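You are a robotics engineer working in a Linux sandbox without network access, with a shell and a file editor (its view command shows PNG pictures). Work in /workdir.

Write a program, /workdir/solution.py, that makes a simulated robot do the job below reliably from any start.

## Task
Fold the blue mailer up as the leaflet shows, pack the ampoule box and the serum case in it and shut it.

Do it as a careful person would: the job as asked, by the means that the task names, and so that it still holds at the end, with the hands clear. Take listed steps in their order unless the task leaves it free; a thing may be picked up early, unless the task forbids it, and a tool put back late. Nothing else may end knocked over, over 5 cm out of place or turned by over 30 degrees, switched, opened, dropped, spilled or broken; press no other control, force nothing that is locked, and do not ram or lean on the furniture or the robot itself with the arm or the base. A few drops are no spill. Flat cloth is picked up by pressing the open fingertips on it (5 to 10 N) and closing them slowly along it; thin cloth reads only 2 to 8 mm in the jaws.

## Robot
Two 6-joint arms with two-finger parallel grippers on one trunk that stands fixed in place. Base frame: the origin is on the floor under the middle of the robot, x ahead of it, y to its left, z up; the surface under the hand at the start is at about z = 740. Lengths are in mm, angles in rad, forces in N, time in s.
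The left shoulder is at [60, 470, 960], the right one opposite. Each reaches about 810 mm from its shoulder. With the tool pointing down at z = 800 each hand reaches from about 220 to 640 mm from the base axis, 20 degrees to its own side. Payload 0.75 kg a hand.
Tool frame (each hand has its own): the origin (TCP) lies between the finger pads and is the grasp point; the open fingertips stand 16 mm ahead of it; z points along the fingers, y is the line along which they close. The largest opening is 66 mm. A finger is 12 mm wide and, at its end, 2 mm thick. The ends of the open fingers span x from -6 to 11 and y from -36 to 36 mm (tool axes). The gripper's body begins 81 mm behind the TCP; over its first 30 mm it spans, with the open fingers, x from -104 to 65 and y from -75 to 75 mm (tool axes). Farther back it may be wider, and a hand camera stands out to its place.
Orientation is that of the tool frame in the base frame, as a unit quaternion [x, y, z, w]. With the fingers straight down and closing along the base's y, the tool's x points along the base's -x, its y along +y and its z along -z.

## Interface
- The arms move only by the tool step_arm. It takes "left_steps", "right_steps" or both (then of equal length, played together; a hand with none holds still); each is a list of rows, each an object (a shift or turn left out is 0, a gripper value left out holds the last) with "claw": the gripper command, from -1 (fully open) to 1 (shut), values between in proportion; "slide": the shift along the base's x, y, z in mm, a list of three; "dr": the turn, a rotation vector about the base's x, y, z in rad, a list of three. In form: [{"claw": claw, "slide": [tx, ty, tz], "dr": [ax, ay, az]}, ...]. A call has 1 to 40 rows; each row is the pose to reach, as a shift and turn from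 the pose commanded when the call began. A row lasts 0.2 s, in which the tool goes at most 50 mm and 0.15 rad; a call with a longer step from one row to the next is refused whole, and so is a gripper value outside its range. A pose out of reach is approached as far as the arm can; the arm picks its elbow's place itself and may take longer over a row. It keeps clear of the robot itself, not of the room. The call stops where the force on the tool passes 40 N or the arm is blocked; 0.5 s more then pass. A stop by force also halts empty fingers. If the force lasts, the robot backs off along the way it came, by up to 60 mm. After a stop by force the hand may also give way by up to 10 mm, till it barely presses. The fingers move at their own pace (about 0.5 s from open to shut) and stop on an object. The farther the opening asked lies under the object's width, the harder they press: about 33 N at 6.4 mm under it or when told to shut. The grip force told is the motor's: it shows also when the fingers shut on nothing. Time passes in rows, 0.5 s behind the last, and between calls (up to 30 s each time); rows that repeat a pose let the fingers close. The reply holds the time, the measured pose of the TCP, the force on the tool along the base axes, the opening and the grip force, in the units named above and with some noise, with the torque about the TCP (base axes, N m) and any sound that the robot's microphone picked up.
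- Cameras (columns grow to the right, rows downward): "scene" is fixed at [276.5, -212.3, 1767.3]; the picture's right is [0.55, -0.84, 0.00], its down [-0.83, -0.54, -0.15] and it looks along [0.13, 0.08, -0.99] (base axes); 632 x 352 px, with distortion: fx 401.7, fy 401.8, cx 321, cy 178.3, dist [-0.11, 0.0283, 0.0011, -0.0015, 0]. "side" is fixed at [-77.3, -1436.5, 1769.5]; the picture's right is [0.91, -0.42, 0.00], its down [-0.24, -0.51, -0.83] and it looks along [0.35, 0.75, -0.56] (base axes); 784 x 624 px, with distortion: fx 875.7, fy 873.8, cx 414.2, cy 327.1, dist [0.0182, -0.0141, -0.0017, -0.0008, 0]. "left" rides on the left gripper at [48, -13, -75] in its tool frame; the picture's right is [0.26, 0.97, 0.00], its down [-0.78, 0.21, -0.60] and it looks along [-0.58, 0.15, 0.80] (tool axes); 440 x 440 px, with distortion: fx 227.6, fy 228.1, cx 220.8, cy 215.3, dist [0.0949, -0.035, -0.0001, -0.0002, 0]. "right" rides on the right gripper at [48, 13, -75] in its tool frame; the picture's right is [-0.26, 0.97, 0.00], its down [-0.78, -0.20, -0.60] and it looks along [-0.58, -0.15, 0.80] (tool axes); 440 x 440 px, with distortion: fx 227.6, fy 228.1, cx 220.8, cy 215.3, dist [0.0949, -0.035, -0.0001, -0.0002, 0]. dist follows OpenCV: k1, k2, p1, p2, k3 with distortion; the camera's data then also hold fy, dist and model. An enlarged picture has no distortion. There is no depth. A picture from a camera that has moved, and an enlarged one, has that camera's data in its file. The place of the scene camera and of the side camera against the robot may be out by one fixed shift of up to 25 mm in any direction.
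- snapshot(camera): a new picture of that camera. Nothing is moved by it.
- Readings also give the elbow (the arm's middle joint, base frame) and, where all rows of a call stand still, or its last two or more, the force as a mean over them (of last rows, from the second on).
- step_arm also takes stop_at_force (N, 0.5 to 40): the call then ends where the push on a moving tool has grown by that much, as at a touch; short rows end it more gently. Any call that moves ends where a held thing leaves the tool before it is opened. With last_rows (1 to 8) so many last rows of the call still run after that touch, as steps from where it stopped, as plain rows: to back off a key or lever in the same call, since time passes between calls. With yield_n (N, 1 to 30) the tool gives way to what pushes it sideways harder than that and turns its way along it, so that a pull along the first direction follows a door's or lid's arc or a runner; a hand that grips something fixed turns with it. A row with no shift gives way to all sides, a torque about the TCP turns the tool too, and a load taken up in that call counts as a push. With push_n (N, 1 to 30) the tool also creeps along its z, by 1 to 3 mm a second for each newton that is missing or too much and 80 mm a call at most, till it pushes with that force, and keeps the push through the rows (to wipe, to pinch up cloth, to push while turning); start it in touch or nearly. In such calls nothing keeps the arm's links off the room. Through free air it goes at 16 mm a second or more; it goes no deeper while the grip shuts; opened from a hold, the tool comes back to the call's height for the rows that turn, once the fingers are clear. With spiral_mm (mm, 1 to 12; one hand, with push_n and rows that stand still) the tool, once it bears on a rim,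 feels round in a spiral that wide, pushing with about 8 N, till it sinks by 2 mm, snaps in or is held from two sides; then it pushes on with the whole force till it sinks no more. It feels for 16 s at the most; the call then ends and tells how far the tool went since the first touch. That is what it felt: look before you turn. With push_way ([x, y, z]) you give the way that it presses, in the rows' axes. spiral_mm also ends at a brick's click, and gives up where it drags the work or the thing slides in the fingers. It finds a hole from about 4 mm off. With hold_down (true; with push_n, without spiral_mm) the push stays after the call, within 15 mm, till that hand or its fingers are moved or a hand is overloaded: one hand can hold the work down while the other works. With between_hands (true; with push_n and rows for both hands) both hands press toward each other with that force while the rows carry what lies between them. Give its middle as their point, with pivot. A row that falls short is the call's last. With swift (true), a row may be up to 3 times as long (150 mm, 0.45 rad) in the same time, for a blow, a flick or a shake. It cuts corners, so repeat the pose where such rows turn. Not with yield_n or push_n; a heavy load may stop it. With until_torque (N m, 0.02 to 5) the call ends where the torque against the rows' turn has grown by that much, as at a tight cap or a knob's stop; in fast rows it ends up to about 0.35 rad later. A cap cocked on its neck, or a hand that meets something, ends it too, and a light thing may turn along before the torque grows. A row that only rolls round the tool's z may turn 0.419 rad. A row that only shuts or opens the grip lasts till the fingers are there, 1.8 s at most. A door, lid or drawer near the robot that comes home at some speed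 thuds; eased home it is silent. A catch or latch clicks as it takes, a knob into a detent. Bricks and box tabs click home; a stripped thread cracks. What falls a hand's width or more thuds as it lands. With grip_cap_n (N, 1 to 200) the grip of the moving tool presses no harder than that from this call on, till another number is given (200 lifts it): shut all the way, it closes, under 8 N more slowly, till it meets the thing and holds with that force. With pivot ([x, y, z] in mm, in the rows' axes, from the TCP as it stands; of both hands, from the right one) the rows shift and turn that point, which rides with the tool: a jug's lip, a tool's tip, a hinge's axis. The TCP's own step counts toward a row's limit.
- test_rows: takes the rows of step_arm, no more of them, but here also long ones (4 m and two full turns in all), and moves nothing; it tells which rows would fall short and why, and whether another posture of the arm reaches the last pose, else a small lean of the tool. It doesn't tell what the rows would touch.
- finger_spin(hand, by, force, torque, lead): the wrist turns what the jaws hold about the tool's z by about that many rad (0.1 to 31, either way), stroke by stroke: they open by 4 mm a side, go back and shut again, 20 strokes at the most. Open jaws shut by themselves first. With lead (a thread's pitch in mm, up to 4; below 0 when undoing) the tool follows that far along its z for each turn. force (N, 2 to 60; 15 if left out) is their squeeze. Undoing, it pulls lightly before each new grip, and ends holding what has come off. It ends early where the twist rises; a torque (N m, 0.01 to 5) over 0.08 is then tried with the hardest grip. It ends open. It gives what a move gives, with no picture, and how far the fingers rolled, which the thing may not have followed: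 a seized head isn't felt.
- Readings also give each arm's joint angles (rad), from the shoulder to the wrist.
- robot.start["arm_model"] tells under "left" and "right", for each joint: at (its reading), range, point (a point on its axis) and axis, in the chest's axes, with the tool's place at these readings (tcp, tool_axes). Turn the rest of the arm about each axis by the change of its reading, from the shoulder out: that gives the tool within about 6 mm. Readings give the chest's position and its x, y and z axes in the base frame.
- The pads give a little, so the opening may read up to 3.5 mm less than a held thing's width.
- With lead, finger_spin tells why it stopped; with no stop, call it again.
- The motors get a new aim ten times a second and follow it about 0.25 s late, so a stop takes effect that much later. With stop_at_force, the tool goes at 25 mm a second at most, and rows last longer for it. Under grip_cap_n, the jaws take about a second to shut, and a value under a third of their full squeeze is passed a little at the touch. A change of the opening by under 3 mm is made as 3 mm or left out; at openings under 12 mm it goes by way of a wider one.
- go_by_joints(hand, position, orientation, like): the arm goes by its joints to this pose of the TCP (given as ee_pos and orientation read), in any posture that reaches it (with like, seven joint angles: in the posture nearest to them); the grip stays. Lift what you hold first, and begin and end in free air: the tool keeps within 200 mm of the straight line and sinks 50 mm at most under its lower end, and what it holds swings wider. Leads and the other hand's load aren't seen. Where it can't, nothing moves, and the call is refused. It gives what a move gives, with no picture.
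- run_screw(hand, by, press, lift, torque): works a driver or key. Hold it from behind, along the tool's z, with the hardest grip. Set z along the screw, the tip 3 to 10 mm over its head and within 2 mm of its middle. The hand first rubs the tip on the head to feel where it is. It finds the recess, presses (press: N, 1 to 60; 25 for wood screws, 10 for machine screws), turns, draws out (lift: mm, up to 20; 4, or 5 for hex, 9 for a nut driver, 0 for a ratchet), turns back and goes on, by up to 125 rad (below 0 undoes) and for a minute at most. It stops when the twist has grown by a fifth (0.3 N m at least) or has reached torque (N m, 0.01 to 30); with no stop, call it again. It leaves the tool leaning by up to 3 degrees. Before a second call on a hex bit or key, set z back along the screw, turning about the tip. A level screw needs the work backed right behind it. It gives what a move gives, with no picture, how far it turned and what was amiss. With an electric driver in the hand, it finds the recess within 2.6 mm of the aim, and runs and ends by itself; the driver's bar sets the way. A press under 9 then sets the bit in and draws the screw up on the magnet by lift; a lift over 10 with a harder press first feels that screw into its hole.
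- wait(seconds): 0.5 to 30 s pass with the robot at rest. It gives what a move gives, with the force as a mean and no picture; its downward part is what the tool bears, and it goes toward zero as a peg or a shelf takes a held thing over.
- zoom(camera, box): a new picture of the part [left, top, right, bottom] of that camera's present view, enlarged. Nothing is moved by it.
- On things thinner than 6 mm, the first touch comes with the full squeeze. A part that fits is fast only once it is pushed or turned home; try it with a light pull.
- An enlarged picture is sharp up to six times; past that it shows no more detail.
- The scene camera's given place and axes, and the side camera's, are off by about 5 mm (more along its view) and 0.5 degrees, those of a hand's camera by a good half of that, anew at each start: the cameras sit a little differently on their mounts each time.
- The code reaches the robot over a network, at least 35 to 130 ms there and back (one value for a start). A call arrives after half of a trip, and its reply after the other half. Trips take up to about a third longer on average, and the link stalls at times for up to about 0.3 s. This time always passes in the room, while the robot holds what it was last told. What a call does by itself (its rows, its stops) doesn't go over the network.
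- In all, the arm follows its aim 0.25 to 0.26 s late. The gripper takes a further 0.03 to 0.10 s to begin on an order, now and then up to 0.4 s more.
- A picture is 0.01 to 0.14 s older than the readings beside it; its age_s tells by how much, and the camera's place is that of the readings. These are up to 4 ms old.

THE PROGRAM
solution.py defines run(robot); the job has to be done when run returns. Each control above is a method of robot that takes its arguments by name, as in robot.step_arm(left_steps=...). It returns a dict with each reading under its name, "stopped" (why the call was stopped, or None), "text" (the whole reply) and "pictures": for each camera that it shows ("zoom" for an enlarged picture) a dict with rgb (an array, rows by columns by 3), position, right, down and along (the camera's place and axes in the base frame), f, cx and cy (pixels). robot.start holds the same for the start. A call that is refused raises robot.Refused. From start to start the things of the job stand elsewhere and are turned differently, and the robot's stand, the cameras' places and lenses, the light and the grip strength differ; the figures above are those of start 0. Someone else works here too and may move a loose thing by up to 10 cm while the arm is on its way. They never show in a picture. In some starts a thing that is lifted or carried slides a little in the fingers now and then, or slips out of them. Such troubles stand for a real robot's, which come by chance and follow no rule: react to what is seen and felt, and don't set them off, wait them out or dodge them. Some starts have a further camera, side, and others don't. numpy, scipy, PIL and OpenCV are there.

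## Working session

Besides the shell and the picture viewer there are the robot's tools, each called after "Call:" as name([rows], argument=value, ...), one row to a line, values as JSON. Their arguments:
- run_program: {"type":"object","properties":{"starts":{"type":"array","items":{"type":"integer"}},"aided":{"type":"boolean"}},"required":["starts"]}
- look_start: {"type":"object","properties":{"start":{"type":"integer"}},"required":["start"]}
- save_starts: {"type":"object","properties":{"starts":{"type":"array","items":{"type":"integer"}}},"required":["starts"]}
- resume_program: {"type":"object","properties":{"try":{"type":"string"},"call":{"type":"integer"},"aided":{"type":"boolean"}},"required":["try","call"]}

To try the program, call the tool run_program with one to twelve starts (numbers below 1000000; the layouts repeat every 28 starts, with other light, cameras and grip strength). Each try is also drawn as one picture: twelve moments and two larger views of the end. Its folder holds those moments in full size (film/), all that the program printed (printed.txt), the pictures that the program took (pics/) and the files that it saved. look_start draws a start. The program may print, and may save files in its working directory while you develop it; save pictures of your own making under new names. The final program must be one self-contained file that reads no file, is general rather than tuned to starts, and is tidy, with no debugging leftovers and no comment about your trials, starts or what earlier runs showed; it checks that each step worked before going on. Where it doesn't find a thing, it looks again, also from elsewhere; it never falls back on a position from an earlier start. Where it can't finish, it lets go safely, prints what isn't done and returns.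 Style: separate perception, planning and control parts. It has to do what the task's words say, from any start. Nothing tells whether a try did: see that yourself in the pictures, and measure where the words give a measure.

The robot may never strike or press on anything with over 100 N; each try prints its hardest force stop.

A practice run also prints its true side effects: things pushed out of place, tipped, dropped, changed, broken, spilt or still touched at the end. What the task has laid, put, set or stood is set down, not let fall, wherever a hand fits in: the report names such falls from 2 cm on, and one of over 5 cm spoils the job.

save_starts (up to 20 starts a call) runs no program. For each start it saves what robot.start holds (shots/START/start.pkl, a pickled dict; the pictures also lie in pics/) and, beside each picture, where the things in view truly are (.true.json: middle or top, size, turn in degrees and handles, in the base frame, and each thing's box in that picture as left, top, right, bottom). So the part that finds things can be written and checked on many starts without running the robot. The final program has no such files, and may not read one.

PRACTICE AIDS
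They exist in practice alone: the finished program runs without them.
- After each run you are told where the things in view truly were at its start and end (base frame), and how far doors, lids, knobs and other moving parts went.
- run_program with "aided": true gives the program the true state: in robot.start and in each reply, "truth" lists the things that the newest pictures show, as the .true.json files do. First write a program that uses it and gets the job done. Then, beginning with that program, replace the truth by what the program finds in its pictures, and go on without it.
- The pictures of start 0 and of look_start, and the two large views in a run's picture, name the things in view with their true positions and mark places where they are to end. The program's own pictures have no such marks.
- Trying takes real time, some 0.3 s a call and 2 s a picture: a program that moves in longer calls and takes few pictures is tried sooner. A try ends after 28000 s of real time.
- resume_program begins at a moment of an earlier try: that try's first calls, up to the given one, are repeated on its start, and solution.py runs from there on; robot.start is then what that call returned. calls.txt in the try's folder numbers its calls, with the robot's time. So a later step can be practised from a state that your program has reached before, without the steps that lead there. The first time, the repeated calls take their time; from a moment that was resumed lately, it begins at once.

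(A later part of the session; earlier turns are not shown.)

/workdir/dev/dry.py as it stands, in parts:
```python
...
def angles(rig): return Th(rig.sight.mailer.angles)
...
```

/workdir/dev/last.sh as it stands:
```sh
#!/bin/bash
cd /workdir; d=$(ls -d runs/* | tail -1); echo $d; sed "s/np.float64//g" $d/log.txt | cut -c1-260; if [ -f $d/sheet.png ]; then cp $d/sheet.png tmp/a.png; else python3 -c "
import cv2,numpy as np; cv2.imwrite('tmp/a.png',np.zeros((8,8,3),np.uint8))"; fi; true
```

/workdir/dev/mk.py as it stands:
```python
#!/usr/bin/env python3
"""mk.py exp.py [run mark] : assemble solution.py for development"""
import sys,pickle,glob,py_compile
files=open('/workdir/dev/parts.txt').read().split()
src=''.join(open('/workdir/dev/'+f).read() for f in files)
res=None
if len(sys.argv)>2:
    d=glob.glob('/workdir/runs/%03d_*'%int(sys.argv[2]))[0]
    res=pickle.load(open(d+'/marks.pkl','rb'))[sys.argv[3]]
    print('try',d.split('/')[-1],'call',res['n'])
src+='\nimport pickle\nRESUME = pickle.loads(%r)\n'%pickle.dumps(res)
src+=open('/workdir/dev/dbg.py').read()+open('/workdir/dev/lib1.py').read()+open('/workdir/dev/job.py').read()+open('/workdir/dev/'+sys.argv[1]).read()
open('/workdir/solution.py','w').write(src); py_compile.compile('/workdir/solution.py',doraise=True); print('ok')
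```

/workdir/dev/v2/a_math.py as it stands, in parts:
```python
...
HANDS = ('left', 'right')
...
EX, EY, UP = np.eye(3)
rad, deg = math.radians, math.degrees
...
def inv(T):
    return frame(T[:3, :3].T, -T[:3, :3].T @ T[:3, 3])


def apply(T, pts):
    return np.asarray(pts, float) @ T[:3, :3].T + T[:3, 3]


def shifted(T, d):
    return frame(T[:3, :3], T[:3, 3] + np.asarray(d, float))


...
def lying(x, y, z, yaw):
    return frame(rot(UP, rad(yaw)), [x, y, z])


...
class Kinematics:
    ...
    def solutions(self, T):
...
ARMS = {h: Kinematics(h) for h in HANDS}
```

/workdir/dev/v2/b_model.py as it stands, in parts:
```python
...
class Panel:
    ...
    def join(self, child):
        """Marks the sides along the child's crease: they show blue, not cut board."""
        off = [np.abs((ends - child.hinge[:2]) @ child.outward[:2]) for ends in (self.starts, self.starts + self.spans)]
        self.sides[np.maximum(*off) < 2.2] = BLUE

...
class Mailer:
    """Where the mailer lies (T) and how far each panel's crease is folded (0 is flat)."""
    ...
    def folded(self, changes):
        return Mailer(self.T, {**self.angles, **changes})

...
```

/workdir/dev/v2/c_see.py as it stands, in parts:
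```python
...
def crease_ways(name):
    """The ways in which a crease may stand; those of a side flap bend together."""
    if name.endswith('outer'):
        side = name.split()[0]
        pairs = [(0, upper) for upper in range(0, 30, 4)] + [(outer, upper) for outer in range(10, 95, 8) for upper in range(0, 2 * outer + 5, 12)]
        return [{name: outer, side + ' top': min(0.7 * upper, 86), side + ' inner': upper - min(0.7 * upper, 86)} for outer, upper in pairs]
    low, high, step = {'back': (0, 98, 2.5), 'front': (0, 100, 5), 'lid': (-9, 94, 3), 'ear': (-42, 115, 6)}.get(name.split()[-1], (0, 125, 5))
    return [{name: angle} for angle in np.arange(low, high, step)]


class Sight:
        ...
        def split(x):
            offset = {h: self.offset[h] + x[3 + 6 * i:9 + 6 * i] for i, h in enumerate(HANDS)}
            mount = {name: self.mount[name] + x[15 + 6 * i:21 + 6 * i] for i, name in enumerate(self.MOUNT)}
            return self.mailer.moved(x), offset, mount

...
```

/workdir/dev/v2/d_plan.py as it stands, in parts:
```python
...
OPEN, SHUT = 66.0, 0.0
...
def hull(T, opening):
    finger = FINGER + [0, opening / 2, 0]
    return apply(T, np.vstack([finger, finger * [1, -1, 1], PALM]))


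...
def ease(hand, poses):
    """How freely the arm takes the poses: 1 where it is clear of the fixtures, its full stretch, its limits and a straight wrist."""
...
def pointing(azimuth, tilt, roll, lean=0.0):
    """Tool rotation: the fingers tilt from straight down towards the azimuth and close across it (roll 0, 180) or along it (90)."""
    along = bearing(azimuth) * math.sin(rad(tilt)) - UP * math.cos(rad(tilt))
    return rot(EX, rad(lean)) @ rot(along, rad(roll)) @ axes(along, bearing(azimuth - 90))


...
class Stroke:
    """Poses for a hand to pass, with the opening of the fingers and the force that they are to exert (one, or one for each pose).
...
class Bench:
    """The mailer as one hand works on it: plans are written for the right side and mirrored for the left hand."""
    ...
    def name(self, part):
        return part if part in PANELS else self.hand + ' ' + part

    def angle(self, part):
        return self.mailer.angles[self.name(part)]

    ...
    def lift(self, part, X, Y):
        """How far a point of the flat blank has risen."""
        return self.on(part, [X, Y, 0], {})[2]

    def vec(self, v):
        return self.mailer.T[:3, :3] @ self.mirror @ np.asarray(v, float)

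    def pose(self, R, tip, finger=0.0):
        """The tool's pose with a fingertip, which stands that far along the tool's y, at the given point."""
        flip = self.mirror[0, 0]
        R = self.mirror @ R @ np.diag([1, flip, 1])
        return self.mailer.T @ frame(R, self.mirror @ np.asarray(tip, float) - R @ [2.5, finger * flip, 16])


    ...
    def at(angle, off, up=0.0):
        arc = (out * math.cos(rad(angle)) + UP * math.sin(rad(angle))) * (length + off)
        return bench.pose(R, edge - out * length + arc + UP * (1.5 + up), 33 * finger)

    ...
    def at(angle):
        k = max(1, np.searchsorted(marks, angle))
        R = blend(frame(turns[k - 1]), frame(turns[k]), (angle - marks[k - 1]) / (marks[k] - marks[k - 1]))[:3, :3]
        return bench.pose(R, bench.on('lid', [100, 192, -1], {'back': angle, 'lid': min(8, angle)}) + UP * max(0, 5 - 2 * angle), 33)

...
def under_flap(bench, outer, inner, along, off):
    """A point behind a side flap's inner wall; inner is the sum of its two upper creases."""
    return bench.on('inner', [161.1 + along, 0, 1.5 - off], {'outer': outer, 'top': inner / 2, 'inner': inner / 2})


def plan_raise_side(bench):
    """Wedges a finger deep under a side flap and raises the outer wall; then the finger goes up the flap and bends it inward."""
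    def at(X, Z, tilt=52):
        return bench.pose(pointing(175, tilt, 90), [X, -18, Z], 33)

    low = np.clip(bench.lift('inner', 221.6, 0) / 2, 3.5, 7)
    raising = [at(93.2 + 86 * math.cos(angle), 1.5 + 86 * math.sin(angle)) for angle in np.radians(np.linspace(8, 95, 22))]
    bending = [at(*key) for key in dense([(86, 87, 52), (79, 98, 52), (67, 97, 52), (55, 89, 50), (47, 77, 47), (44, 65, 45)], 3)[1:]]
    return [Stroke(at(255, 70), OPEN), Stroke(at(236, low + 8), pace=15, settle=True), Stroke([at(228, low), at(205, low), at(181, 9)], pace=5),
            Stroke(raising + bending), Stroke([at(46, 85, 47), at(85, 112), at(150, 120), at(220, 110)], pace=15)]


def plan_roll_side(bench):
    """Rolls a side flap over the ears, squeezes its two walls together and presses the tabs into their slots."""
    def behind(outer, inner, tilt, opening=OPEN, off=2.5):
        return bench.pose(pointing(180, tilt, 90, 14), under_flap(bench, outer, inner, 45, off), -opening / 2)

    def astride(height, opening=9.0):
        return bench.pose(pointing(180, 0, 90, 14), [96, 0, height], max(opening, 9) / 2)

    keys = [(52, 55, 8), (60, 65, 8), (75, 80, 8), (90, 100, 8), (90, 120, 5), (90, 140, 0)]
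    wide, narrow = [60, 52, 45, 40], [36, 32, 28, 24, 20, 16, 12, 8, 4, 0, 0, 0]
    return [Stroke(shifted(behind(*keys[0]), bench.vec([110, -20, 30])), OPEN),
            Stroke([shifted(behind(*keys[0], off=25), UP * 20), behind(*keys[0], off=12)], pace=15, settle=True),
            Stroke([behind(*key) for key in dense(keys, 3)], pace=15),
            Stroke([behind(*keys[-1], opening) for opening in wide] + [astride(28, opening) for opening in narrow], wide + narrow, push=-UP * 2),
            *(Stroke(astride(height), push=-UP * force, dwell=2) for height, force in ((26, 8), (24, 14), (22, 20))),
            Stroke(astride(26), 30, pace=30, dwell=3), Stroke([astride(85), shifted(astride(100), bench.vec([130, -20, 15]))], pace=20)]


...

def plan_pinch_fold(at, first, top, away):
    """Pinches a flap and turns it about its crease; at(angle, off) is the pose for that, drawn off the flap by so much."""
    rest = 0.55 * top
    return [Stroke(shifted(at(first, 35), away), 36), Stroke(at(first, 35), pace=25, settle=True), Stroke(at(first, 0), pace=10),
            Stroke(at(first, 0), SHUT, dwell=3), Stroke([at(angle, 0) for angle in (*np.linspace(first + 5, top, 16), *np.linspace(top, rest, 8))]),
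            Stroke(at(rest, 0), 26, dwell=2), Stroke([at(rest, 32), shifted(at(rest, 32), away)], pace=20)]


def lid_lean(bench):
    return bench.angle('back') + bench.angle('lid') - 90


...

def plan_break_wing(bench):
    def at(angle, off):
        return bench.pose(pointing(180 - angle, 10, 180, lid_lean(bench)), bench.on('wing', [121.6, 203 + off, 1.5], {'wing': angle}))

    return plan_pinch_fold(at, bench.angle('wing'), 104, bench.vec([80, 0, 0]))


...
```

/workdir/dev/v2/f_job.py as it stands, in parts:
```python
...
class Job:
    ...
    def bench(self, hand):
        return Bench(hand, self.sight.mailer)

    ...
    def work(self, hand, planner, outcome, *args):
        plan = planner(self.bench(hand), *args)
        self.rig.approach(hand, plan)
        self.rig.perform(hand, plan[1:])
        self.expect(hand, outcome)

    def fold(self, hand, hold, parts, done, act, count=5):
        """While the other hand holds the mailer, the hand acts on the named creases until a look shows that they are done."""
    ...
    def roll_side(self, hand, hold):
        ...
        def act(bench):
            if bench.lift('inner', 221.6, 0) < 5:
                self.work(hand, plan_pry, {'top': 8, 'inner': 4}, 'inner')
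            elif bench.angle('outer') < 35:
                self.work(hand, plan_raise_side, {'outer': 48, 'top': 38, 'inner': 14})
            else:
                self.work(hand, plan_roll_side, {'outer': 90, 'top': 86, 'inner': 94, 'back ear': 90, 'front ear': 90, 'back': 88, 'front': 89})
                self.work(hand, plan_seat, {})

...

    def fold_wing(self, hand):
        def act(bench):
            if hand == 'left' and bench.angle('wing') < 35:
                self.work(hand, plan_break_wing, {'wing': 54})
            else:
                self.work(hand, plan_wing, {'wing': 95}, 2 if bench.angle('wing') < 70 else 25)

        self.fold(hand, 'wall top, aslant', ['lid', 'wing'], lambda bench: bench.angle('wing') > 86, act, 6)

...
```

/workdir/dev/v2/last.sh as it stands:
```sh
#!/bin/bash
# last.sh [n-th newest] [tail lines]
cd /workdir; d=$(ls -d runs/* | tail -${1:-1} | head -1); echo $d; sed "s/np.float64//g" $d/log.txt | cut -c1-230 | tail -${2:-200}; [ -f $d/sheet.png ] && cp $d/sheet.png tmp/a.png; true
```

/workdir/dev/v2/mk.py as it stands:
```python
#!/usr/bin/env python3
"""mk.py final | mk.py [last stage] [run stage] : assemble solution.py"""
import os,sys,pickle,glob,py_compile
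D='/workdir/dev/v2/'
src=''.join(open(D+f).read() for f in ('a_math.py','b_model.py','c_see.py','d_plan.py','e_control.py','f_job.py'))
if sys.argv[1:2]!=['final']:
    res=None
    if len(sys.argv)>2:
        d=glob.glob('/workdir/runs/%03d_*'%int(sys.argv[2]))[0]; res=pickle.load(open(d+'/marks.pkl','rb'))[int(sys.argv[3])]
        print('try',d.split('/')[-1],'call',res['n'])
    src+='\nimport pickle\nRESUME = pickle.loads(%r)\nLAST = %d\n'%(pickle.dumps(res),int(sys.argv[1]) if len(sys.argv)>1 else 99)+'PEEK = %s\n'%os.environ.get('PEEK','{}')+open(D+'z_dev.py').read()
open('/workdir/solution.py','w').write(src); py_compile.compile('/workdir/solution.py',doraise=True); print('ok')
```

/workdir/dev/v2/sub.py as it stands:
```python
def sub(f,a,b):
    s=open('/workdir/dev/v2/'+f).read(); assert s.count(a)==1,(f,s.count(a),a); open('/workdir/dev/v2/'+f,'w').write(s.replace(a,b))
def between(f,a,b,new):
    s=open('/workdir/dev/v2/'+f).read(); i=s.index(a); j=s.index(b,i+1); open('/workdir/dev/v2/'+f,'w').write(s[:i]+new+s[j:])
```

```bash
cd /workdir/dev/v2; cat > /tmp/t.py <<'EOF'
exec(''.join(open('/workdir/dev/v2/'+f).read() for f in ('a_math.py','b_model.py','c_see.py','d_plan.py')))
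np.set_printoptions(precision=2, suppress=True, linewidth=200)
for h in HANDS:
  for (x,y) in ((380,-60),):
    b=Bench(h,Mailer(lying(x,y,740,-90)))
    for s in plan_raise_side(b):
        for T in s.poses[::3]+s.poses[-1:]:
            print(h,apply(inv(b.mailer.T),T[:3,3]),[q for q in ARMS[h].solutions(T) if q[4]>0])
EOF
python3 /tmp/t.py
```

```text
left [-247.1   -19.82  105.85] [array([0.41, 0.33, 2.25, 1.57, 0.76, 2.3 ])]
left [-247.1   -19.82  105.85] [array([0.41, 0.33, 2.25, 1.57, 0.76, 2.3 ])]
left [-228.1   -19.82   47.35] [array([0.47, 0.54, 2.21, 1.79, 0.75, 2.07])]
left [-228.1   -19.82   47.35] [array([0.47, 0.54, 2.21, 1.79, 0.75, 2.07])]
left [-220.1   -19.82   39.35] [array([0.49, 0.57, 2.19, 1.82, 0.75, 2.05])]
left [-173.1   -19.82   44.85] [array([0.61, 0.59, 2.09, 1.86, 0.68, 2.14])]
left [-170.47  -19.82   49.32] [array([0.62, 0.58, 2.09, 1.85, 0.68, 2.16])]
left [-165.89  -19.82   67.37] [array([0.63, 0.53, 2.09, 1.79, 0.66, 2.24])]
left [-157.55  -19.82   84.01] [array([0.65, 0.49, 2.07, 1.74, 0.64, 2.33])]
left [-145.81  -19.82   98.47] [array([0.67, 0.46, 2.04, 1.69, 0.61, 2.42])]
left [-131.24  -19.82  110.06] [array([0.7 , 0.45, 2.  , 1.64, 0.59, 2.51])]
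left [-114.51  -19.82  118.24] [array([0.73, 0.45, 1.96, 1.6 , 0.57, 2.59])]
left [-96.42 -19.82 122.63] [array([0.77, 0.47, 1.9 , 1.56, 0.54, 2.66])]
left [-77.81 -19.82 123.03] [array([0.8 , 0.5 , 1.84, 1.54, 0.52, 2.72])]
left [-71.1  -19.82 133.85] [array([0.81, 0.49, 1.82, 1.48, 0.51, 2.79])]
left [-59.1  -19.82 132.85] [array([0.83, 0.51, 1.78, 1.46, 0.5 , 2.83])]
left [-45.86 -19.71 124.56] [array([0.86, 0.55, 1.71, 1.36, 0.48, 2.95])]
left [-36.02 -19.55 112.05] [array([0.88, 0.59, 1.65, 1.21, 0.46, 3.1 ])]
left [-31.81 -19.44  99.65] [array([ 0.89,  0.63,  1.62,  1.13,  0.45, -3.1 ])]
left [-31.81 -19.44  99.65] [array([ 0.89,  0.63,  1.62,  1.13,  0.45, -3.1 ])]
left [-35.02 -19.55 120.05] [array([ 0.88,  0.58,  1.64,  1.17,  0.47, -3.14])]
left [-212.1   -19.82  145.85] [array([0.51, 0.25, 2.18, 1.47, 0.71, 2.54])]
left [-212.1   -19.82  145.85] [array([0.51, 0.25, 2.18, 1.47, 0.71, 2.54])]
right [247.1  -19.82 105.85] [array([0.02, 0.28, 2.35, 1.29, 0.95, 2.2 ])]
right [247.1  -19.82 105.85] [array([0.02, 0.28, 2.35, 1.29, 0.95, 2.2 ])]
right [228.1  -19.82  47.35] [array([0.09, 0.49, 2.33, 1.49, 0.89, 1.97])]
right [228.1  -19.82  47.35] [array([0.09, 0.49, 2.33, 1.49, 0.89, 1.97])]
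right [220.1  -19.82  39.35] [array([0.12, 0.52, 2.33, 1.54, 0.88, 1.94])]
right [173.1  -19.82  44.85] [array([0.27, 0.52, 2.3 , 1.66, 0.83, 1.99])]
right [170.47 -19.82  49.32] [array([0.28, 0.5 , 2.3 , 1.65, 0.83, 2.01])]
right [165.89 -19.82  67.37] [array([0.3 , 0.44, 2.3 , 1.61, 0.82, 2.09])]
right [157.55 -19.82  84.01] [array([0.32, 0.39, 2.29, 1.58, 0.81, 2.17])]
right [145.81 -19.82  98.47] [array([0.36, 0.34, 2.28, 1.56, 0.79, 2.25])]
right [131.24 -19.82 110.06] [array([0.4 , 0.32, 2.26, 1.55, 0.77, 2.32])]
right [114.51 -19.82 118.24] [array([0.45, 0.31, 2.23, 1.54, 0.74, 2.38])]
right [ 96.42 -19.82 122.63] [array([0.5 , 0.31, 2.2 , 1.55, 0.72, 2.42])]
right [ 77.81 -19.82 123.03] [array([0.55, 0.33, 2.16, 1.57, 0.69, 2.45])]
right [ 71.1  -19.82 133.85] [array([0.57, 0.31, 2.14, 1.53, 0.68, 2.51])]
right [ 59.1  -19.82 132.85] [array([0.6 , 0.32, 2.12, 1.54, 0.66, 2.53])]
right [ 45.86 -19.71 124.56] [array([0.64, 0.36, 2.07, 1.51, 0.61, 2.59])]
right [ 36.02 -19.55 112.05] [array([0.67, 0.39, 2.03, 1.44, 0.57, 2.67])]
right [ 31.81 -19.44  99.65] [array([0.69, 0.42, 2.01, 1.41, 0.54, 2.71])]
right [ 31.81 -19.44  99.65] [array([0.69, 0.42, 2.01, 1.41, 0.54, 2.71])]
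right [ 35.02 -19.55 120.05] [array([0.67, 0.37, 2.03, 1.4 , 0.57, 2.72])]
right [212.1  -19.82 145.85] [array([0.14, 0.16, 2.33, 1.28, 0.93, 2.4 ])]
right [212.1  -19.82 145.85] [array([0.14, 0.16, 2.33, 1.28, 0.93, 2.4 ])]
```

```bash
cd /workdir/dev/v2; cat > /tmp/t.py <<'EOF'
exec(''.join(open('/workdir/dev/v2/'+f).read() for f in ('a_math.py','b_model.py','c_see.py','d_plan.py')))
np.set_printoptions(precision=2, suppress=True, linewidth=200)
M=Mailer(lying(380,-60,740,-90)).folded({'back':88,'front':89})
for az,tilt,lean in itertools.product((165,175,185),(45,52),(-8,0,8,16)):
    out=[]
    for h in HANDS:
        b=Bench(h,M); T=b.pose(pointing(az,tilt,90,lean),[44,-18,65],33)
        out.append([q for q in ARMS[h].solutions(T) if q[4]>0][0][3:])
    P=apply(inv(M.T),hull(T,66)); 
    print(az,tilt,lean,*out,'maxY %.0f'%P[:,1].max(),'minx %.0f'%hull(T,66)[:,0].min())
EOF
python3 /tmp/t.py
```

```text
165 45 -8 [ 1.02  0.44 -2.78] [1.34 0.51 3.  ] maxY 51 minx 250
165 45 0 [ 1.14  0.29 -2.96] [1.61 0.39 2.67] maxY 37 minx 233
165 45 8 [1.54 0.15 2.86] [2.07 0.33 2.16] maxY 22 minx 219
165 45 16 [2.84 0.12 1.49] [2.59 0.36 1.59] maxY 7 minx 206
165 52 -8 [1.5  0.41 3.03] [1.69 0.56 2.63] maxY 47 minx 245
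165 52 0 [1.82 0.31 2.63] [1.97 0.51 2.29] maxY 34 minx 230
165 52 8 [2.33 0.28 2.05] [2.3  0.51 1.9 ] maxY 19 minx 217
165 52 16 [2.82 0.33 1.49] [2.61 0.57 1.53] maxY 7 minx 204
175 45 -8 [ 1.06  0.6  -2.96] [1.25 0.66 2.93] maxY 57 minx 262
175 45 0 [ 1.13  0.45 -3.1 ] [1.41 0.54 2.71] maxY 42 minx 247
175 45 8 [1.28 0.31 2.96] [1.67 0.43 2.39] maxY 29 minx 231
175 45 16 [1.71 0.18 2.46] [2.07 0.38 1.93] maxY 18 minx 214
175 52 -8 [1.4  0.58 2.99] [1.5  0.71 2.66] maxY 55 minx 260
175 52 0 [1.55 0.47 2.75] [1.68 0.63 2.41] maxY 41 minx 246
175 52 8 [1.81 0.38 2.41] [1.91 0.57 2.11] maxY 30 minx 230
175 52 16 [2.2  0.34 1.95] [2.2  0.56 1.75] maxY 20 minx 215
185 45 -8 [ 1.05  0.76 -3.08] [1.16 0.81 2.87] maxY 64 minx 273
185 45 0 [1.07 0.62 3.1 ] [1.25 0.68 2.71] maxY 51 minx 258
185 45 8 [1.13 0.47 2.96] [1.39 0.56 2.5 ] maxY 39 minx 242
185 45 16 [1.27 0.33 2.74] [1.64 0.45 2.19] maxY 28 minx 225
185 52 -8 [1.3  0.76 2.96] [1.35 0.86 2.66] maxY 65 minx 272
185 52 0 [1.37 0.64 2.8 ] [1.45 0.76 2.48] maxY 52 minx 259
185 52 8 [1.49 0.52 2.59] [1.6  0.67 2.25] maxY 41 minx 245
185 52 16 [1.7  0.42 2.3 ] [1.81 0.6  1.97] maxY 31 minx 229
```

```bash
cd /workdir/dev/v2; cat > /tmp/e.py <<'EOF'
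import sys; sys.path.insert(0,'/workdir/dev/v2')
from sub import *
sub('d_plan.py',"return bench.pose(pointing(175, tilt, 90), [X, -18, Z], 33)","return bench.pose(pointing(178, tilt, 90, np.interp(Z, [15, 60], [0, 8])), [X, -15, Z], 33)")
sub('d_plan.py',"(55, 89, 50), (47, 77, 47), (44, 65, 45)]","(55, 89, 52), (47, 78, 50), (44, 67, 48)]")
sub('d_plan.py',"at(46, 85, 47)","at(46, 87, 50)")
EOF
python3 /tmp/e.py; python3 dry.py 1 2>&1 | grep -v fold_front | tail -20; PEEK="dict(plans={'plan_raise_side':[3],'plan_roll_side':[2,3]},every=5,parts=['right outer','right top','right inner','left front ear','left back ear'],once=3)" ./mk.py 7 57 7
```

```text
start 1
   roll_side/hold/cinch: ['left'] ['hands 26.46']
   roll_side/hold/cinch: ['left'] ['hands 27.50']
   roll_side/hold/cinch: ['left'] ['hands 29.37']
   pack_ampoules/pack/set_down/travel: route left short 9
   pack_ampoules/release/travel: route left short 1
   pack_serum/pack/set_down/travel: route right short 10
The mailer is folded, packed and shut.
  calls 363 rows 3973 pics 92 cpu 8
try 057_start1 call 331
ok
```

Call:
resume_program(try="057_start1", call=331, aided=true)

```text
start 1: the program ran to its end; ended at 1007 s after 189 calls; force stops 0; side effects: none; picture: runs/060_start1/film.png
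truly, at the start (base frame, mm): blue mailer middle [380.0, -159.0, 741.0], turned -94.0 degrees; ampoule box middle [359.0, 198.0, 749.0], turned 43.0 degrees; blue mailer inside top [384.0, -160.0, 743.0], turned -94.0 degrees; serum case middle [412.0, -496.0, 749.0], turned 93.0 degrees; blue mailer left inner wall middle [392.0, 31.0, 741.0], turned to 0.0 degrees (shut 90.0, open 0.0); blue mailer left wall top middle [390.0, -2.0, 741.0], turned to 0.0 degrees (shut 90.0, open 0.0); blue mailer left outer wall middle [388.0, -36.0, 741.0], turned to -0.0 degrees (shut 90.0, open 0.0); blue mailer left front ear middle [299.0, -38.0, 741.0], turned to -0.0 degrees (shut 90.0, open 0.0); blue mailer right inner wall middle [367.0, -350.0, 741.0], turned to 0.0 degrees (shut 90.0, open 0.0); blue mailer right wall top middle [369.0, -317.0, 741.0], turned to 0.0 degrees (shut 90.0, open 0.0); blue mailer left back ear middle [475.0, -49.0, 741.0], turned to 0.0 degrees (shut 90.0, open 0.0); blue mailer right outer wall middle [372.0, -283.0, 741.0], turned to -0.0 degrees (shut 90.0, open 0.0); blue mailer right back ear middle [460.0, -281.0, 741.0], turned to 0.0 degrees (shut 90.0, open 0.0); blue mailer right front ear middle [284.0, -269.0, 741.0], turned to -0.0 degrees (shut 90.0, open 0.0); blue mailer front wall middle [291.0, -154.0, 741.0], turned to 0.0 degrees (shut 90.0, open 0.0); blue mailer back wall middle [469.0, -165.0, 741.0], turned to -0.0 degrees (shut 90.0, open 0.0)
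truly, at the end (base frame, mm): blue mailer middle [373.0, -23.0, 741.0], turned -100.0 degrees; ampoule box middle [549.0, 247.0, 749.0], turned 45.0 degrees; blue mailer inside top [377.0, -24.0, 743.0], turned -100.0 degrees; serum case middle [412.0, -496.0, 749.0], turned 93.0 degrees; scrap tray middle [360.0, 410.0, 755.0], turned -90.0 degrees; element middle [310.0, 555.0, 762.0], turned -90.0 degrees; clogged element middle [460.0, 560.0, 762.0], turned -90.0 degrees; blue mailer right inner wall middle [347.0, -172.0, 817.0], turned to 2.3 degrees (shut 90.0, open 0.0); blue mailer right wall top middle [349.0, -161.0, 785.0], turned to 27.7 degrees (shut 90.0, open 0.0); blue mailer right lid wing middle [497.0, -150.0, 825.0], turned to 15.1 degrees (shut 90.0, open 0.0); blue mailer right outer wall middle [353.0, -138.0, 762.0], turned to 41.4 degrees (shut 90.0, open 0.0); blue mailer left inner wall middle [406.0, 165.0, 747.0], turned to 3.3 degrees (shut 90.0, open 0.0); blue mailer right back ear middle [419.0, -130.0, 780.0], turned to 72.5 degrees (shut 90.0, open 0.0); blue mailer right front ear middle [306.0, -110.0, 779.0], turned to 74.1 degrees (shut 90.0, open 0.0); blue mailer left wall top middle [401.0, 132.0, 742.0], turned to 5.6 degrees (shut 90.0, open 0.0); blue mailer left front ear middle [340.0, 78.0, 780.0], turned to 81.7 degrees (shut 90.0, open 0.0)
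truly, parts that move: blue mailer left inner wall turns from 90 (shut) to 0 (open) degrees: 0 at the start, 0 to 3.4 on the way, 3.3 at the end; blue mailer left wall top turns from 90 (shut) to 0 (open) degrees: 0 at the start, 0 to 5.7 on the way, 5.6 at the end; blue mailer left outer wall turns from 90 (shut) to 0 (open) degrees: -0 at the start, -4.5 to 2.8 on the way, 0 at the end; blue mailer left front ear turns from 90 (shut) to 0 (open) degrees: -0 at the start, -0 to 142.4 on the way, 81.7 at the end; blue mailer right inner wall turns from 90 (shut) to 0 (open) degrees: 0 at the start, -9.8 to 23.4 on the way, 2.3 at the end; blue mailer right wall top turns from 90 (shut) to 0 (open) degrees: 0 at the start, -4.4 to 69.5 on the way, 27.7 at the end; blue mailer left back ear turns from 90 (shut) to 0 (open) degrees: 0 at the start, 0 to 129.3 on the way, 73.8 at the end; blue mailer right outer wall turns from 90 (shut) to 0 (open) degrees: -0 at the start, -0 to 90.5 on the way, 41.4 at the end
Stopped while rolling the right wall: once.
Not done: rolling the right wall.
 514 WITHDRAW once
end call 520 t 1007 cpu 40
```

```bash
cd /workdir/dev/v2; ./last.sh 1 40
```

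```text
runs/060_start1
== 7 rolling the right wall (call 332, t 0)
 335 > right holds floor middle
 342 look l v2 sh 0.89 0.92~0.8 0.94~0.4 at 370 -49 -89 err 1.3 3.5 0.4 front=55/54 back=48/47
 342 > left cinch 
 354 look r v2 sh 0.95 0.96~0.7 0.95~0.2 at 373 -51 -89 err 4.1 2.2 0.1 front=85/86 back=87/86
 357 look r v2 sh 0.93 0.84~0.7 at 371 -49 -89 err 2.3 3.8 0.1 RO=-0/? RI=13/13
 357 > right raise_side 
   peek 3 0 tcp [166.1 -18.2  70.4] off [ 2.5  1.5 -2.5] F [-0.5  5.8 -7.3] op 66.0 ([370.0, -53.0, 744.0], -89.0, 1) LBE=105 LFE=103 RI=8 RO=14 RT=14
   peek 3 5 tcp [150.  -20.1  94.2] off [ 4.   2.1 -3.6] F [ 6.1  0.8 -5.6] op 66.0 ([370.0, -53.0, 745.0], -89.0, 2) LBE=106 LFE=92 RI=13 RO=27 RT=27
   peek 3 10 tcp [121.8 -19.9 114.1] off [ 1.4  2.3 -1.1] F [ 2.8 -2.  -5.1] op 65.8 ([370.0, -51.0, 743.0], -89.0, 1) LBE=106 LFE=89 RI=8 RO=57 RT=17
   peek 3 15 tcp [ 95.9 -18.6 118. ] off [ 5.6  3.6 -4.6] F [ 9.7 -5.8  2.9] op 66.0 ([372.0, -40.0, 743.0], -89.0, 1) LBE=115 LFE=100 RI=-9 RO=77 RT=-4
   peek 3 20 tcp [ 73.1 -21.8 130.5] off [ 1.9  0.4 -2.7] F [ 2.4 -0.6 -5.5] op 65.8 ([372.0, -36.0, 741.0], -91.0, 0) LBE=117 LFE=104 RI=2 RO=86 RT=3
   peek 3 25 tcp [ 53.4 -19.3 127.2] off [2.2 2.9 0.3] F [ 8.6 -5.2  5.1] op 65.8 ([372.0, -35.0, 741.0], -91.0, 0) LBE=117 LFE=105 RI=11 RO=90 RT=22
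   peek 3 30 tcp [ 38.2 -19.5 109.9] off [1.6 2.6 0.7] F [ 8.2 -5.4  6.4] op 65.5 ([372.0, -35.0, 741.0], -91.0, 0) LBE=117 LFE=105 RI=14 RO=90 RT=64
   peek 3 35 tcp [ 34.2 -19.  103.5] off [0.5 3.1 2. ] F [ 7.5 -4.3  7.2] op 65.2 ([372.0, -35.0, 741.0], -90.0, 0) LBE=117 LFE=105 RI=23 RO=90 RT=69
 406 look r v2 sh 0.81 0.61~0.7 at 373 -32 -91 err 0.6 3.4 -0.7 RO=50/? RI=39/43
 410 > left holds outer wall
 428 look r v4 sh 0.91 at 383 -40 -93 err 3.0 1.7 0.2
 429 > left holds outer wall
 439 look r v2 sh 0.92 at 385 -44 -92 err 1.9 2.2 -0.2
 440 > right holds floor middle
 447 look l v2 sh 0.91 0.94~0.7 0.92~0.4 at 384 -42 -92 err 0.8 3.8 -0.1 front=61/60 back=60/59
 447 > left cinch 
 459 look r v2 sh 0.91 0.91~0.4 0.91~0.2 at 387 -45 -92 err 3.7 1.3 -0.2 front=89/90 back=90/91
 462 look r v2 sh 0.88 0.66~0.5 at 385 -42 -92 err 2.3 3.9 -0.3 RO=42/? RI=41/42
 462 > right roll_side 
   peek 2 0 tcp [123.9  -5.  105.5] off [ 1.2  0.1 -2. ] F [ 6.7 -5.3  0.8] op 65.8 ([383.0, -46.0, 741.0], -92.0, 0) LBE=107 LFE=106 RI=8 RO=41 RT=33
   peek 2 5 tcp [82.6 -2.9 69.8] off [ 4.4  2.2 -2.2] F [11.3 -4.5  4.1] op 66.0 ([386.0, -30.0, 741.0], -92.0, 0) LBE=124 LFE=124 RI=2 RO=58 RT=20
   peek 2 10 tcp [87.7 -4.5 49.6] off [ 1.7  1.6 -0.7] F [ 9.5 -4.8  3.6] op 66.0 ([386.0, -30.0, 741.0], -92.0, 0) LBE=124 LFE=124 RI=6 RO=47 RT=35
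   peek 2 15 tcp [90.4 -4.8 45.7] off [ 1.3  1.5 -1.3] F [ 8.9 -3.1  3.1] op 65.8 ([386.0, -30.0, 741.0], -92.0, 0) LBE=124 LFE=124 RI=8 RO=43 RT=39
   peek 3 0 tcp [87.7 -0.7 50. ] off [8.5 6.6 9.3] F [ 9.2 -1.1 30.7] op 41.5 ([391.0, -21.0, 741.0], -92.0, 0) LBE=129 LFE=133 RI=-1 RO=51 RT=36
   peek 3 5 tcp [87.8 -1.3 51.6] off [-1.3  6.  10.8] F [-7.   6.8  8.8] op 40.0 ([391.0, -21.0, 742.0], -92.0, 0) LBE=129 LFE=134 RI=-2 RO=52 RT=34
   peek 3 10 tcp [88.6 -1.6 51.4] off [-4.   5.7 10.6] F [-10.3   6.2   6.8] op 40.0 ([391.0, -21.0, 742.0], -92.0, 0) LBE=128 LFE=135 RI=-2 RO=52 RT=34
   peek 3 15 tcp [88.6 -1.6 51.4] off [-4.   5.7 10.6] F [-11.9   7.8   7.4] op 40.0 ([391.0, -22.0, 742.0], -92.0, 0) LBE=128 LFE=135 RI=-2 RO=52 RT=33
   STOPPED call 509 stopped in row 3 (right hand): the held thing left the tool; the commanded pose is now the measured one [0.0, -0.6, 0.4] [-2.6, -2.4, -1.0] ['act', 'g', 'work', 'perform']
 510 > right seat 
Stopped while rolling the right wall: once.
Not done: rolling the right wall.
 514 WITHDRAW once
end call 520 t 1007 cpu 40
```

View /workdir/tmp/a.png

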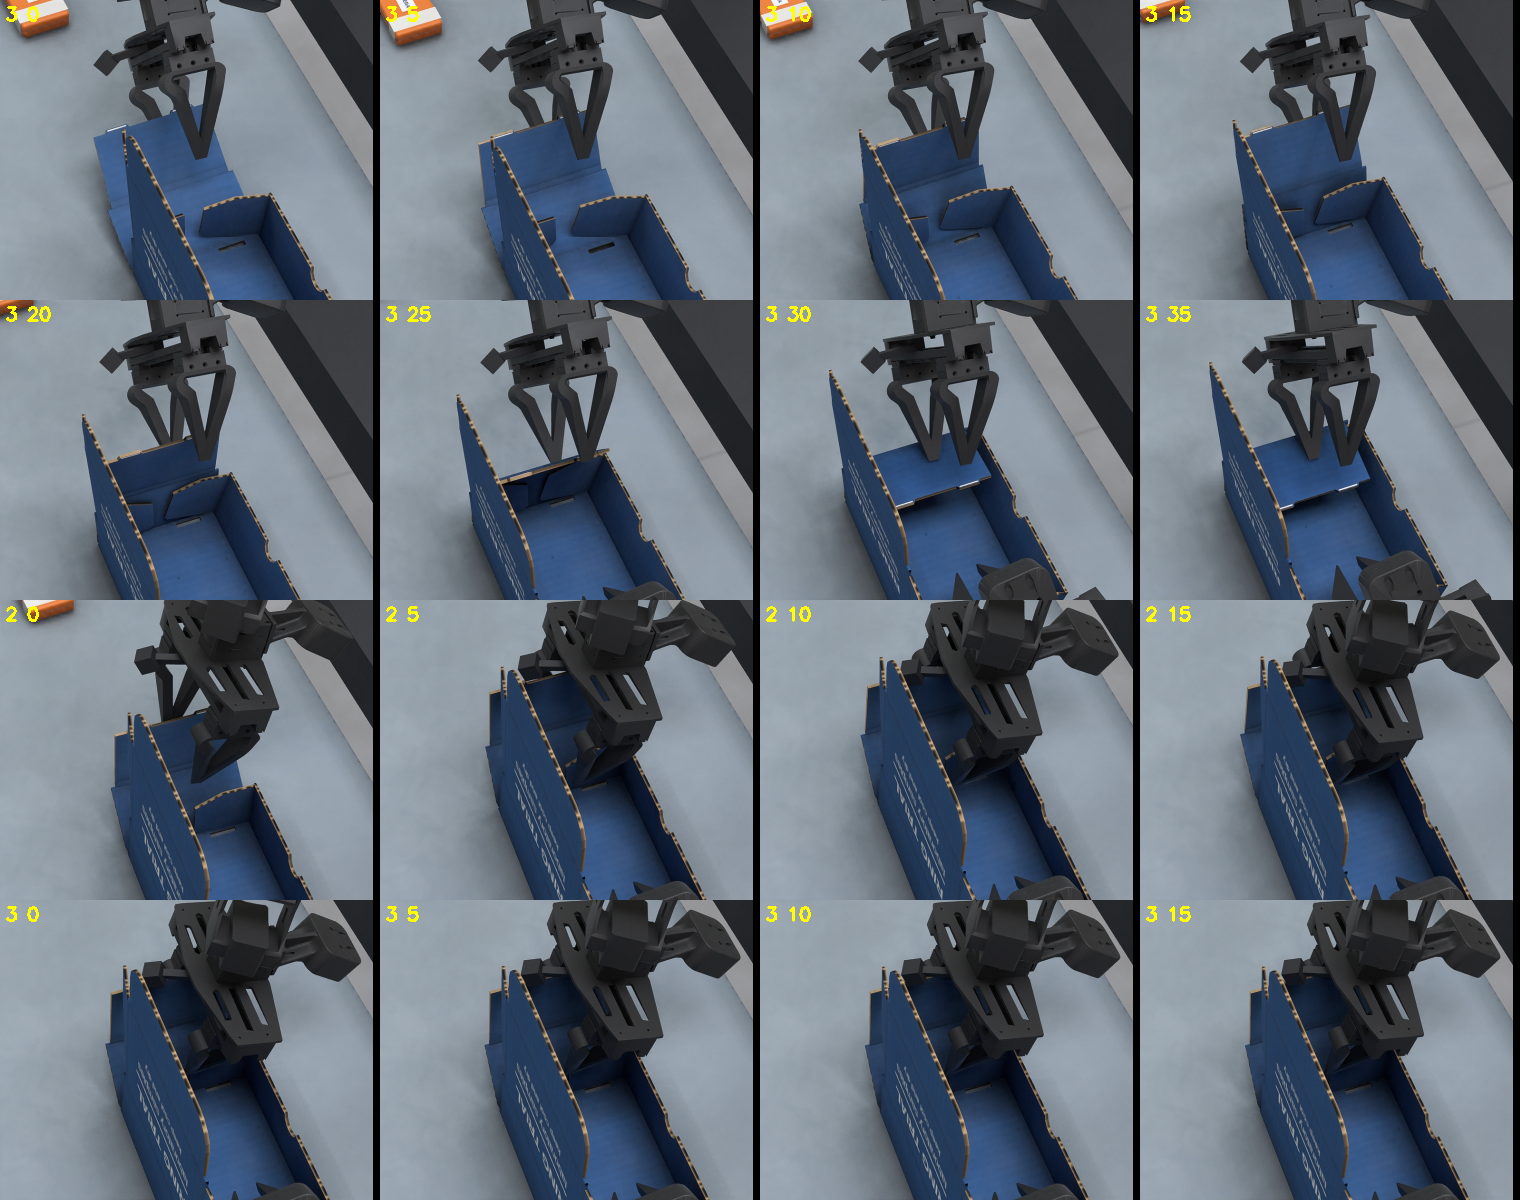

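```bash
cd /workdir/dev/v2
cat > /tmp/e.py <<'EOF'
import sys; sys.path.insert(0,'/workdir/dev/v2')
from sub import *
between('d_plan.py','def plan_roll_side','    wide, narrow','''def plan_roll_side(bench):
    """Rolls a side flap over the ears, squeezes its two walls together and presses the tabs into their slots."""
    def behind(outer, inner, opening=OPEN, off=2.5):
        R = pointing(180, np.interp(outer + inner, [60, 110, 190, 230], [32, 10, 8, 0]), 90, 14)
        return bench.pose(R, under_flap(bench, outer, inner, np.interp(inner, [90, 140], [39, 45]), off), -opening / 2)

    def astride(height, opening=9.0):
        return bench.pose(pointing(180, 0, 90, 14), [96, 0, height], max(opening, 9) / 2)

    first = np.array([bench.angle('outer'), bench.angle('top') + bench.angle('inner')])
    keys = [first + (np.array([90, max(95, first[1])]) - first) * share for share in (0, 0.25, 0.5, 0.75, 1)] + [(90, max(120, first[1])), (90, 140)]
''')
sub('d_plan.py',"Stroke([shifted(behind(*keys[0], off=25), UP * 20), behind(*keys[0], off=12)], pace=15, settle=True)","Stroke([shifted(behind(*keys[0], off=35), UP * 25), behind(*keys[0], off=15)], pace=15, settle=True)")
between('d_plan.py','def plan_pinch_fold','def lid_lean','''def plan_pinch_fold(at, first, top, away):
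    """Pinches a flap and turns it about its crease; at(angle, off) is the pose for that, drawn off the flap by so much."""
    rest = first + 0.53 * (top - first)
    return [Stroke(shifted(at(first, 35), away), 36), Stroke(at(first, 35), pace=25, settle=True), Stroke(at(first, 0), pace=10),
            Stroke(at(first, 0), SHUT, dwell=3), Stroke([at(angle, 0) for angle in (*np.linspace(first, top, 17)[1:], *np.linspace(top, rest, 8))]),
            Stroke(at(rest, 0), 26, dwell=2), Stroke([at(rest, 32), shifted(at(rest, 32), away)], pace=20)]


''')
sub('d_plan.py',"def plan_break_wing(bench):","def plan_bend_wing(bench, top):")
sub('d_plan.py',"bench.angle('wing'), 104, bench.vec([80, 0, 0]))","bench.angle('wing'), top, bench.vec([80, 0, 0]))")
sub('f_job.py',"self.work(hand, plan_break_wing, {'wing': 54})","self.work(hand, plan_bend_wing, {'wing': 54}, 104)")
between('f_job.py',"            if bench.lift('inner', 221.6, 0) < 5:\n                self.work(hand, plan_pry","    def fold_wing",'''            if bench.angle('wing') > 4 and bench.angle('outer') < 50:
                self.work(hand, plan_bend_wing, {'wing': 0}, -14 - bench.angle('wing'))
            elif bench.lift('inner', 221.6, 0) < 5:
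                self.work(hand, plan_pry, {'top': 8, 'inner': 4}, 'inner')
            elif bench.angle('outer') < 30:
                self.work(hand, plan_raise_side, {'outer': 42, 'top': 33, 'inner': 9})
            else:
                self.work(hand, plan_roll_side, {'outer': 90, 'top': 86, 'inner': 94, 'back ear': 90, 'front ear': 90, 'back': 88, 'front': 89})
                self.work(hand, plan_seat, {})

        self.fold(hand, hold, ['outer', 'wing'], rolled, act, 8)

''')
sub('c_see.py',"'ear': (-42, 115, 6)}.get(name.split()[-1], (0, 125, 5))","'ear': (-42, 135, 6)}.get(name.split()[-1], (-15, 125, 5))")
EOF
python3 /tmp/e.py; python3 dry.py 1 2>&1 | grep -v fold_front | tail -20; PEEK="dict(plans={'plan_raise_side':[3],'plan_roll_side':[2,3]},every=7,parts=['right outer','right top','right inner','left front ear','left back ear'],once=5)" ./mk.py 8 57 7
```

```text
  File "<string>", line 788, in posture
Unreachable: the right hand cannot reach where it has to
Traceback (most recent call last):
  File "<string>", line 1628, in work
  File "<string>", line 1389, in approach
  File "<string>", line 788, in posture
Unreachable: the right hand cannot reach where it has to
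start 1
   roll_side/hold/cinch: ['left'] ['hands 26.46']
   roll_side/hold/cinch: ['left'] ['hands 27.50']
   roll_side/hold/cinch: ['left'] ['hands 29.37']
   roll_side/guarded: ! the right hand cannot reach where it has to
   roll_side/hold/cinch:  only 2 vantages ('back', 'front')
   roll_side/hold/cinch: ['left'] ['hands 8.38']
   roll_side/hold/cinch: ['left'] ['hands 11.73']
   roll_side/hold/cinch: ['left'] ['hands 15.94']
   roll_side/hold/cinch: ['left'] ['hands 21.56']
Stopped while rolling the right wall: the right hand cannot reach where it has to.
Not done: rolling the right wall; rolling the left wall; packing the ampoule box; packing the serum case; folding the lid's flaps; shutting the lid.
  calls 352 rows 3901 pics 96 cpu 8
try 057_start1 call 331
ok
```

```bash
cd /workdir/dev/v2; cat > /tmp/t.py <<'EOF'
exec(''.join(open('/workdir/dev/v2/'+f).read() for f in ('a_math.py','b_model.py','c_see.py','d_plan.py')))
np.set_printoptions(precision=2, suppress=True, linewidth=200)
M=Mailer(lying(380,-60,740,-90)).folded({'back':86,'front':89,'right wing':14,'right outer':42,'right top':33,'right inner':9,'left outer':42,'left top':33,'left inner':9})
def sh(h,plan,k=4):
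    for i,s in enumerate(plan):
        for T in s.poses[::k]+s.poses[-1:]:
            print(h,i,apply(inv(M.T),T[:3,3]),[q for q in ARMS[h].solutions(T) if q[4]>0], 'ease %.2f'%ease(h,[T]))
sh('right',plan_bend_wing(Bench('right',M),-28),8)
for h in HANDS: sh(h,plan_roll_side(Bench(h,M))[:3],6)
EOF
python3 /tmp/t.py
```

```text
right 0 [200.72  62.89 196.9 ] [array([ 0.42,  0.29,  1.61,  0.18,  1.2 , -0.96])] ease 1.00
right 0 [200.72  62.89 196.9 ] [array([ 0.42,  0.29,  1.61,  0.18,  1.2 , -0.96])] ease 1.00
right 1 [120.72  62.89 196.9 ] [array([ 0.58,  0.41,  1.42,  0.16,  1.24, -0.79])] ease 1.00
right 1 [120.72  62.89 196.9 ] [array([ 0.58,  0.41,  1.42,  0.16,  1.24, -0.79])] ease 1.00
right 2 [120.72  60.44 161.98] [array([ 0.59,  0.44,  1.49,  0.17,  1.14, -0.8 ])] ease 1.00
right 2 [120.72  60.44 161.98] [array([ 0.59,  0.44,  1.49,  0.17,  1.14, -0.8 ])] ease 1.00
right 3 [120.72  60.44 161.98] [array([ 0.59,  0.44,  1.49,  0.17,  1.14, -0.8 ])] ease 1.00
right 3 [120.72  60.44 161.98] [array([ 0.59,  0.44,  1.49,  0.17,  1.14, -0.8 ])] ease 1.00
right 4 [121.12  62.24 161.86] [array([ 0.58,  0.45,  1.48,  0.18,  1.15, -0.85])] ease 1.00
right 4 [121.35  76.9  160.83] [array([ 0.55,  0.53,  1.36,  0.21,  1.26, -1.25])] ease 1.00
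right 4 [117.2   89.06 159.98] [array([ 0.54,  0.61,  1.22,  0.21,  1.37, -1.56])] ease 1.00
right 4 [121.5   75.95 160.9 ] [array([ 0.55,  0.52,  1.37,  0.21,  1.25, -1.22])] ease 1.00
right 5 [121.5   75.95 160.9 ] [array([ 0.55,  0.52,  1.37,  0.21,  1.25, -1.22])] ease 1.00
right 5 [121.5   75.95 160.9 ] [array([ 0.55,  0.52,  1.37,  0.21,  1.25, -1.22])] ease 1.00
right 6 [121.5   78.18 192.82] [array([ 0.55,  0.5 ,  1.3 ,  0.2 ,  1.34, -1.21])] ease 1.00
right 6 [201.5   78.18 192.82] [array([ 0.4 ,  0.37,  1.5 ,  0.2 ,  1.3 , -1.37])] ease 1.00
left 0 [-294.85  -23.11  119.09] [array([ 0.57,  0.1 ,  2.27,  0.48,  0.42, -3.02])] ease 0.24
left 0 [-294.85  -23.11  119.09] [array([ 0.57,  0.1 ,  2.27,  0.48,  0.42, -3.02])] ease 0.24
left 1 [-217.17   -3.11  110.69] [array([ 0.72,  0.28,  2.03,  0.31,  0.43, -2.72])] ease 1.00
left 1 [-197.28   -3.11   87.78] [array([ 0.76,  0.36,  1.99,  0.3 ,  0.38, -2.68])] ease 0.94
left 2 [-184.85   -3.11   89.09] [array([ 0.79,  0.38,  1.95,  0.26,  0.39, -2.63])] ease 0.97
left 2 [-126.52   -4.94  103.06] [array([ 0.95,  0.52,  1.6 , -0.14,  0.75, -2.12])] ease 1.00
left 2 [-83.52  -5.13  76.5 ] [array([ 1.  ,  0.68,  1.41, -0.17,  0.81, -2.05])] ease 1.00
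left 2 [-89.06  -6.3   47.05] [array([ 1.03,  0.78,  1.31, -0.26,  0.94, -1.97])] ease 1.00
left 2 [-89.06  -6.3   47.05] [array([ 1.03,  0.78,  1.31, -0.26,  0.94, -1.97])] ease 1.00
right 0 [294.85 -23.11 119.09] [array([ 0.17, -0.02,  2.42,  0.68,  0.54,  2.7 ])] ease 1.00
right 0 [294.85 -23.11 119.09] [array([ 0.17, -0.02,  2.42,  0.68,  0.54,  2.7 ])] ease 1.00
right 1 [217.17  -3.11 110.69] [array([0.42, 0.11, 2.28, 0.6 , 0.44, 3.  ])] ease 0.36
right 1 [197.28  -3.11  87.78] [array([0.47, 0.2 , 2.27, 0.67, 0.36, 2.97])] ease 0.54
right 2 [184.85  -3.11  89.09] [array([0.51, 0.21, 2.24, 0.63, 0.36, 3.05])] ease -9.00
right 2 [126.52  -4.94 103.06] [array([ 0.75,  0.28,  2.01, -0.08,  0.56, -2.34])] ease 1.00
right 2 [83.52 -5.13 76.5 ] [array([ 0.84,  0.42,  1.88, -0.16,  0.57, -2.2 ])] ease 1.00
right 2 [89.06 -6.3  47.05] [array([ 0.88,  0.52,  1.82, -0.31,  0.66, -2.03])] ease 1.00
right 2 [89.06 -6.3  47.05] [array([ 0.88,  0.52,  1.82, -0.31,  0.66, -2.03])] ease 1.00
```

```bash
cd /workdir/dev/v2; cat > /tmp/e.py <<'EOF'
import sys; sys.path.insert(0,'/workdir/dev/v2')
from sub import *
sub('d_plan.py','''        R = pointing(180, np.interp(outer + inner, [60, 110, 190, 230], [32, 10, 8, 0]), 90, 14)
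        return bench.pose(R, under_flap(bench, outer, inner, np.interp(inner, [90, 140], [39, 45]), off), -opening / 2)
''','''        overhang = 21 * math.tan(rad(max(0, 109 - outer - inner)))
        tip = under_flap(bench, outer, inner, np.interp(inner, [90, 140], [39, 45]), off + overhang)
        return bench.pose(pointing(180, np.interp(inner, [100, 140], [8, 0]), 90, 14), tip, -opening / 2)
''')
sub('d_plan.py',"Stroke([shifted(behind(*keys[0], off=35), UP * 25), behind(*keys[0], off=15)], pace=15, settle=True)","Stroke([shifted(behind(*keys[0], off=25), UP * 25), behind(*keys[0], off=12)], pace=15, settle=True)")
sub('d_plan.py',"bench.vec([110, -20, 30])), OPEN),\n            Stroke([shifted(behind","bench.vec([70, -20, 40])), OPEN),\n            Stroke([shifted(behind")
EOF
python3 /tmp/e.py; python3 dry.py 1 2>&1 | grep -v fold_front | tail -20; PEEK="dict(plans={'plan_raise_side':[3],'plan_roll_side':[2,3]},every=7,parts=['right outer','right top','right inner','left outer','left top','left inner','left back ear'],once=5)" ./mk.py 8 57 7
```

```text
start 1
   roll_side/hold/cinch: ['left'] ['hands 26.46']
   roll_side/hold/cinch: ['left'] ['hands 27.50']
   roll_side/hold/cinch: ['left'] ['hands 29.37']
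   pack_ampoules/pack/set_down/travel: route left short 9
   pack_ampoules/release/travel: route left short 1
   pack_serum/pack/set_down/travel: route right short 10
The mailer is folded, packed and shut.
  calls 371 rows 4034 pics 94 cpu 7
try 057_start1 call 331
ok
```

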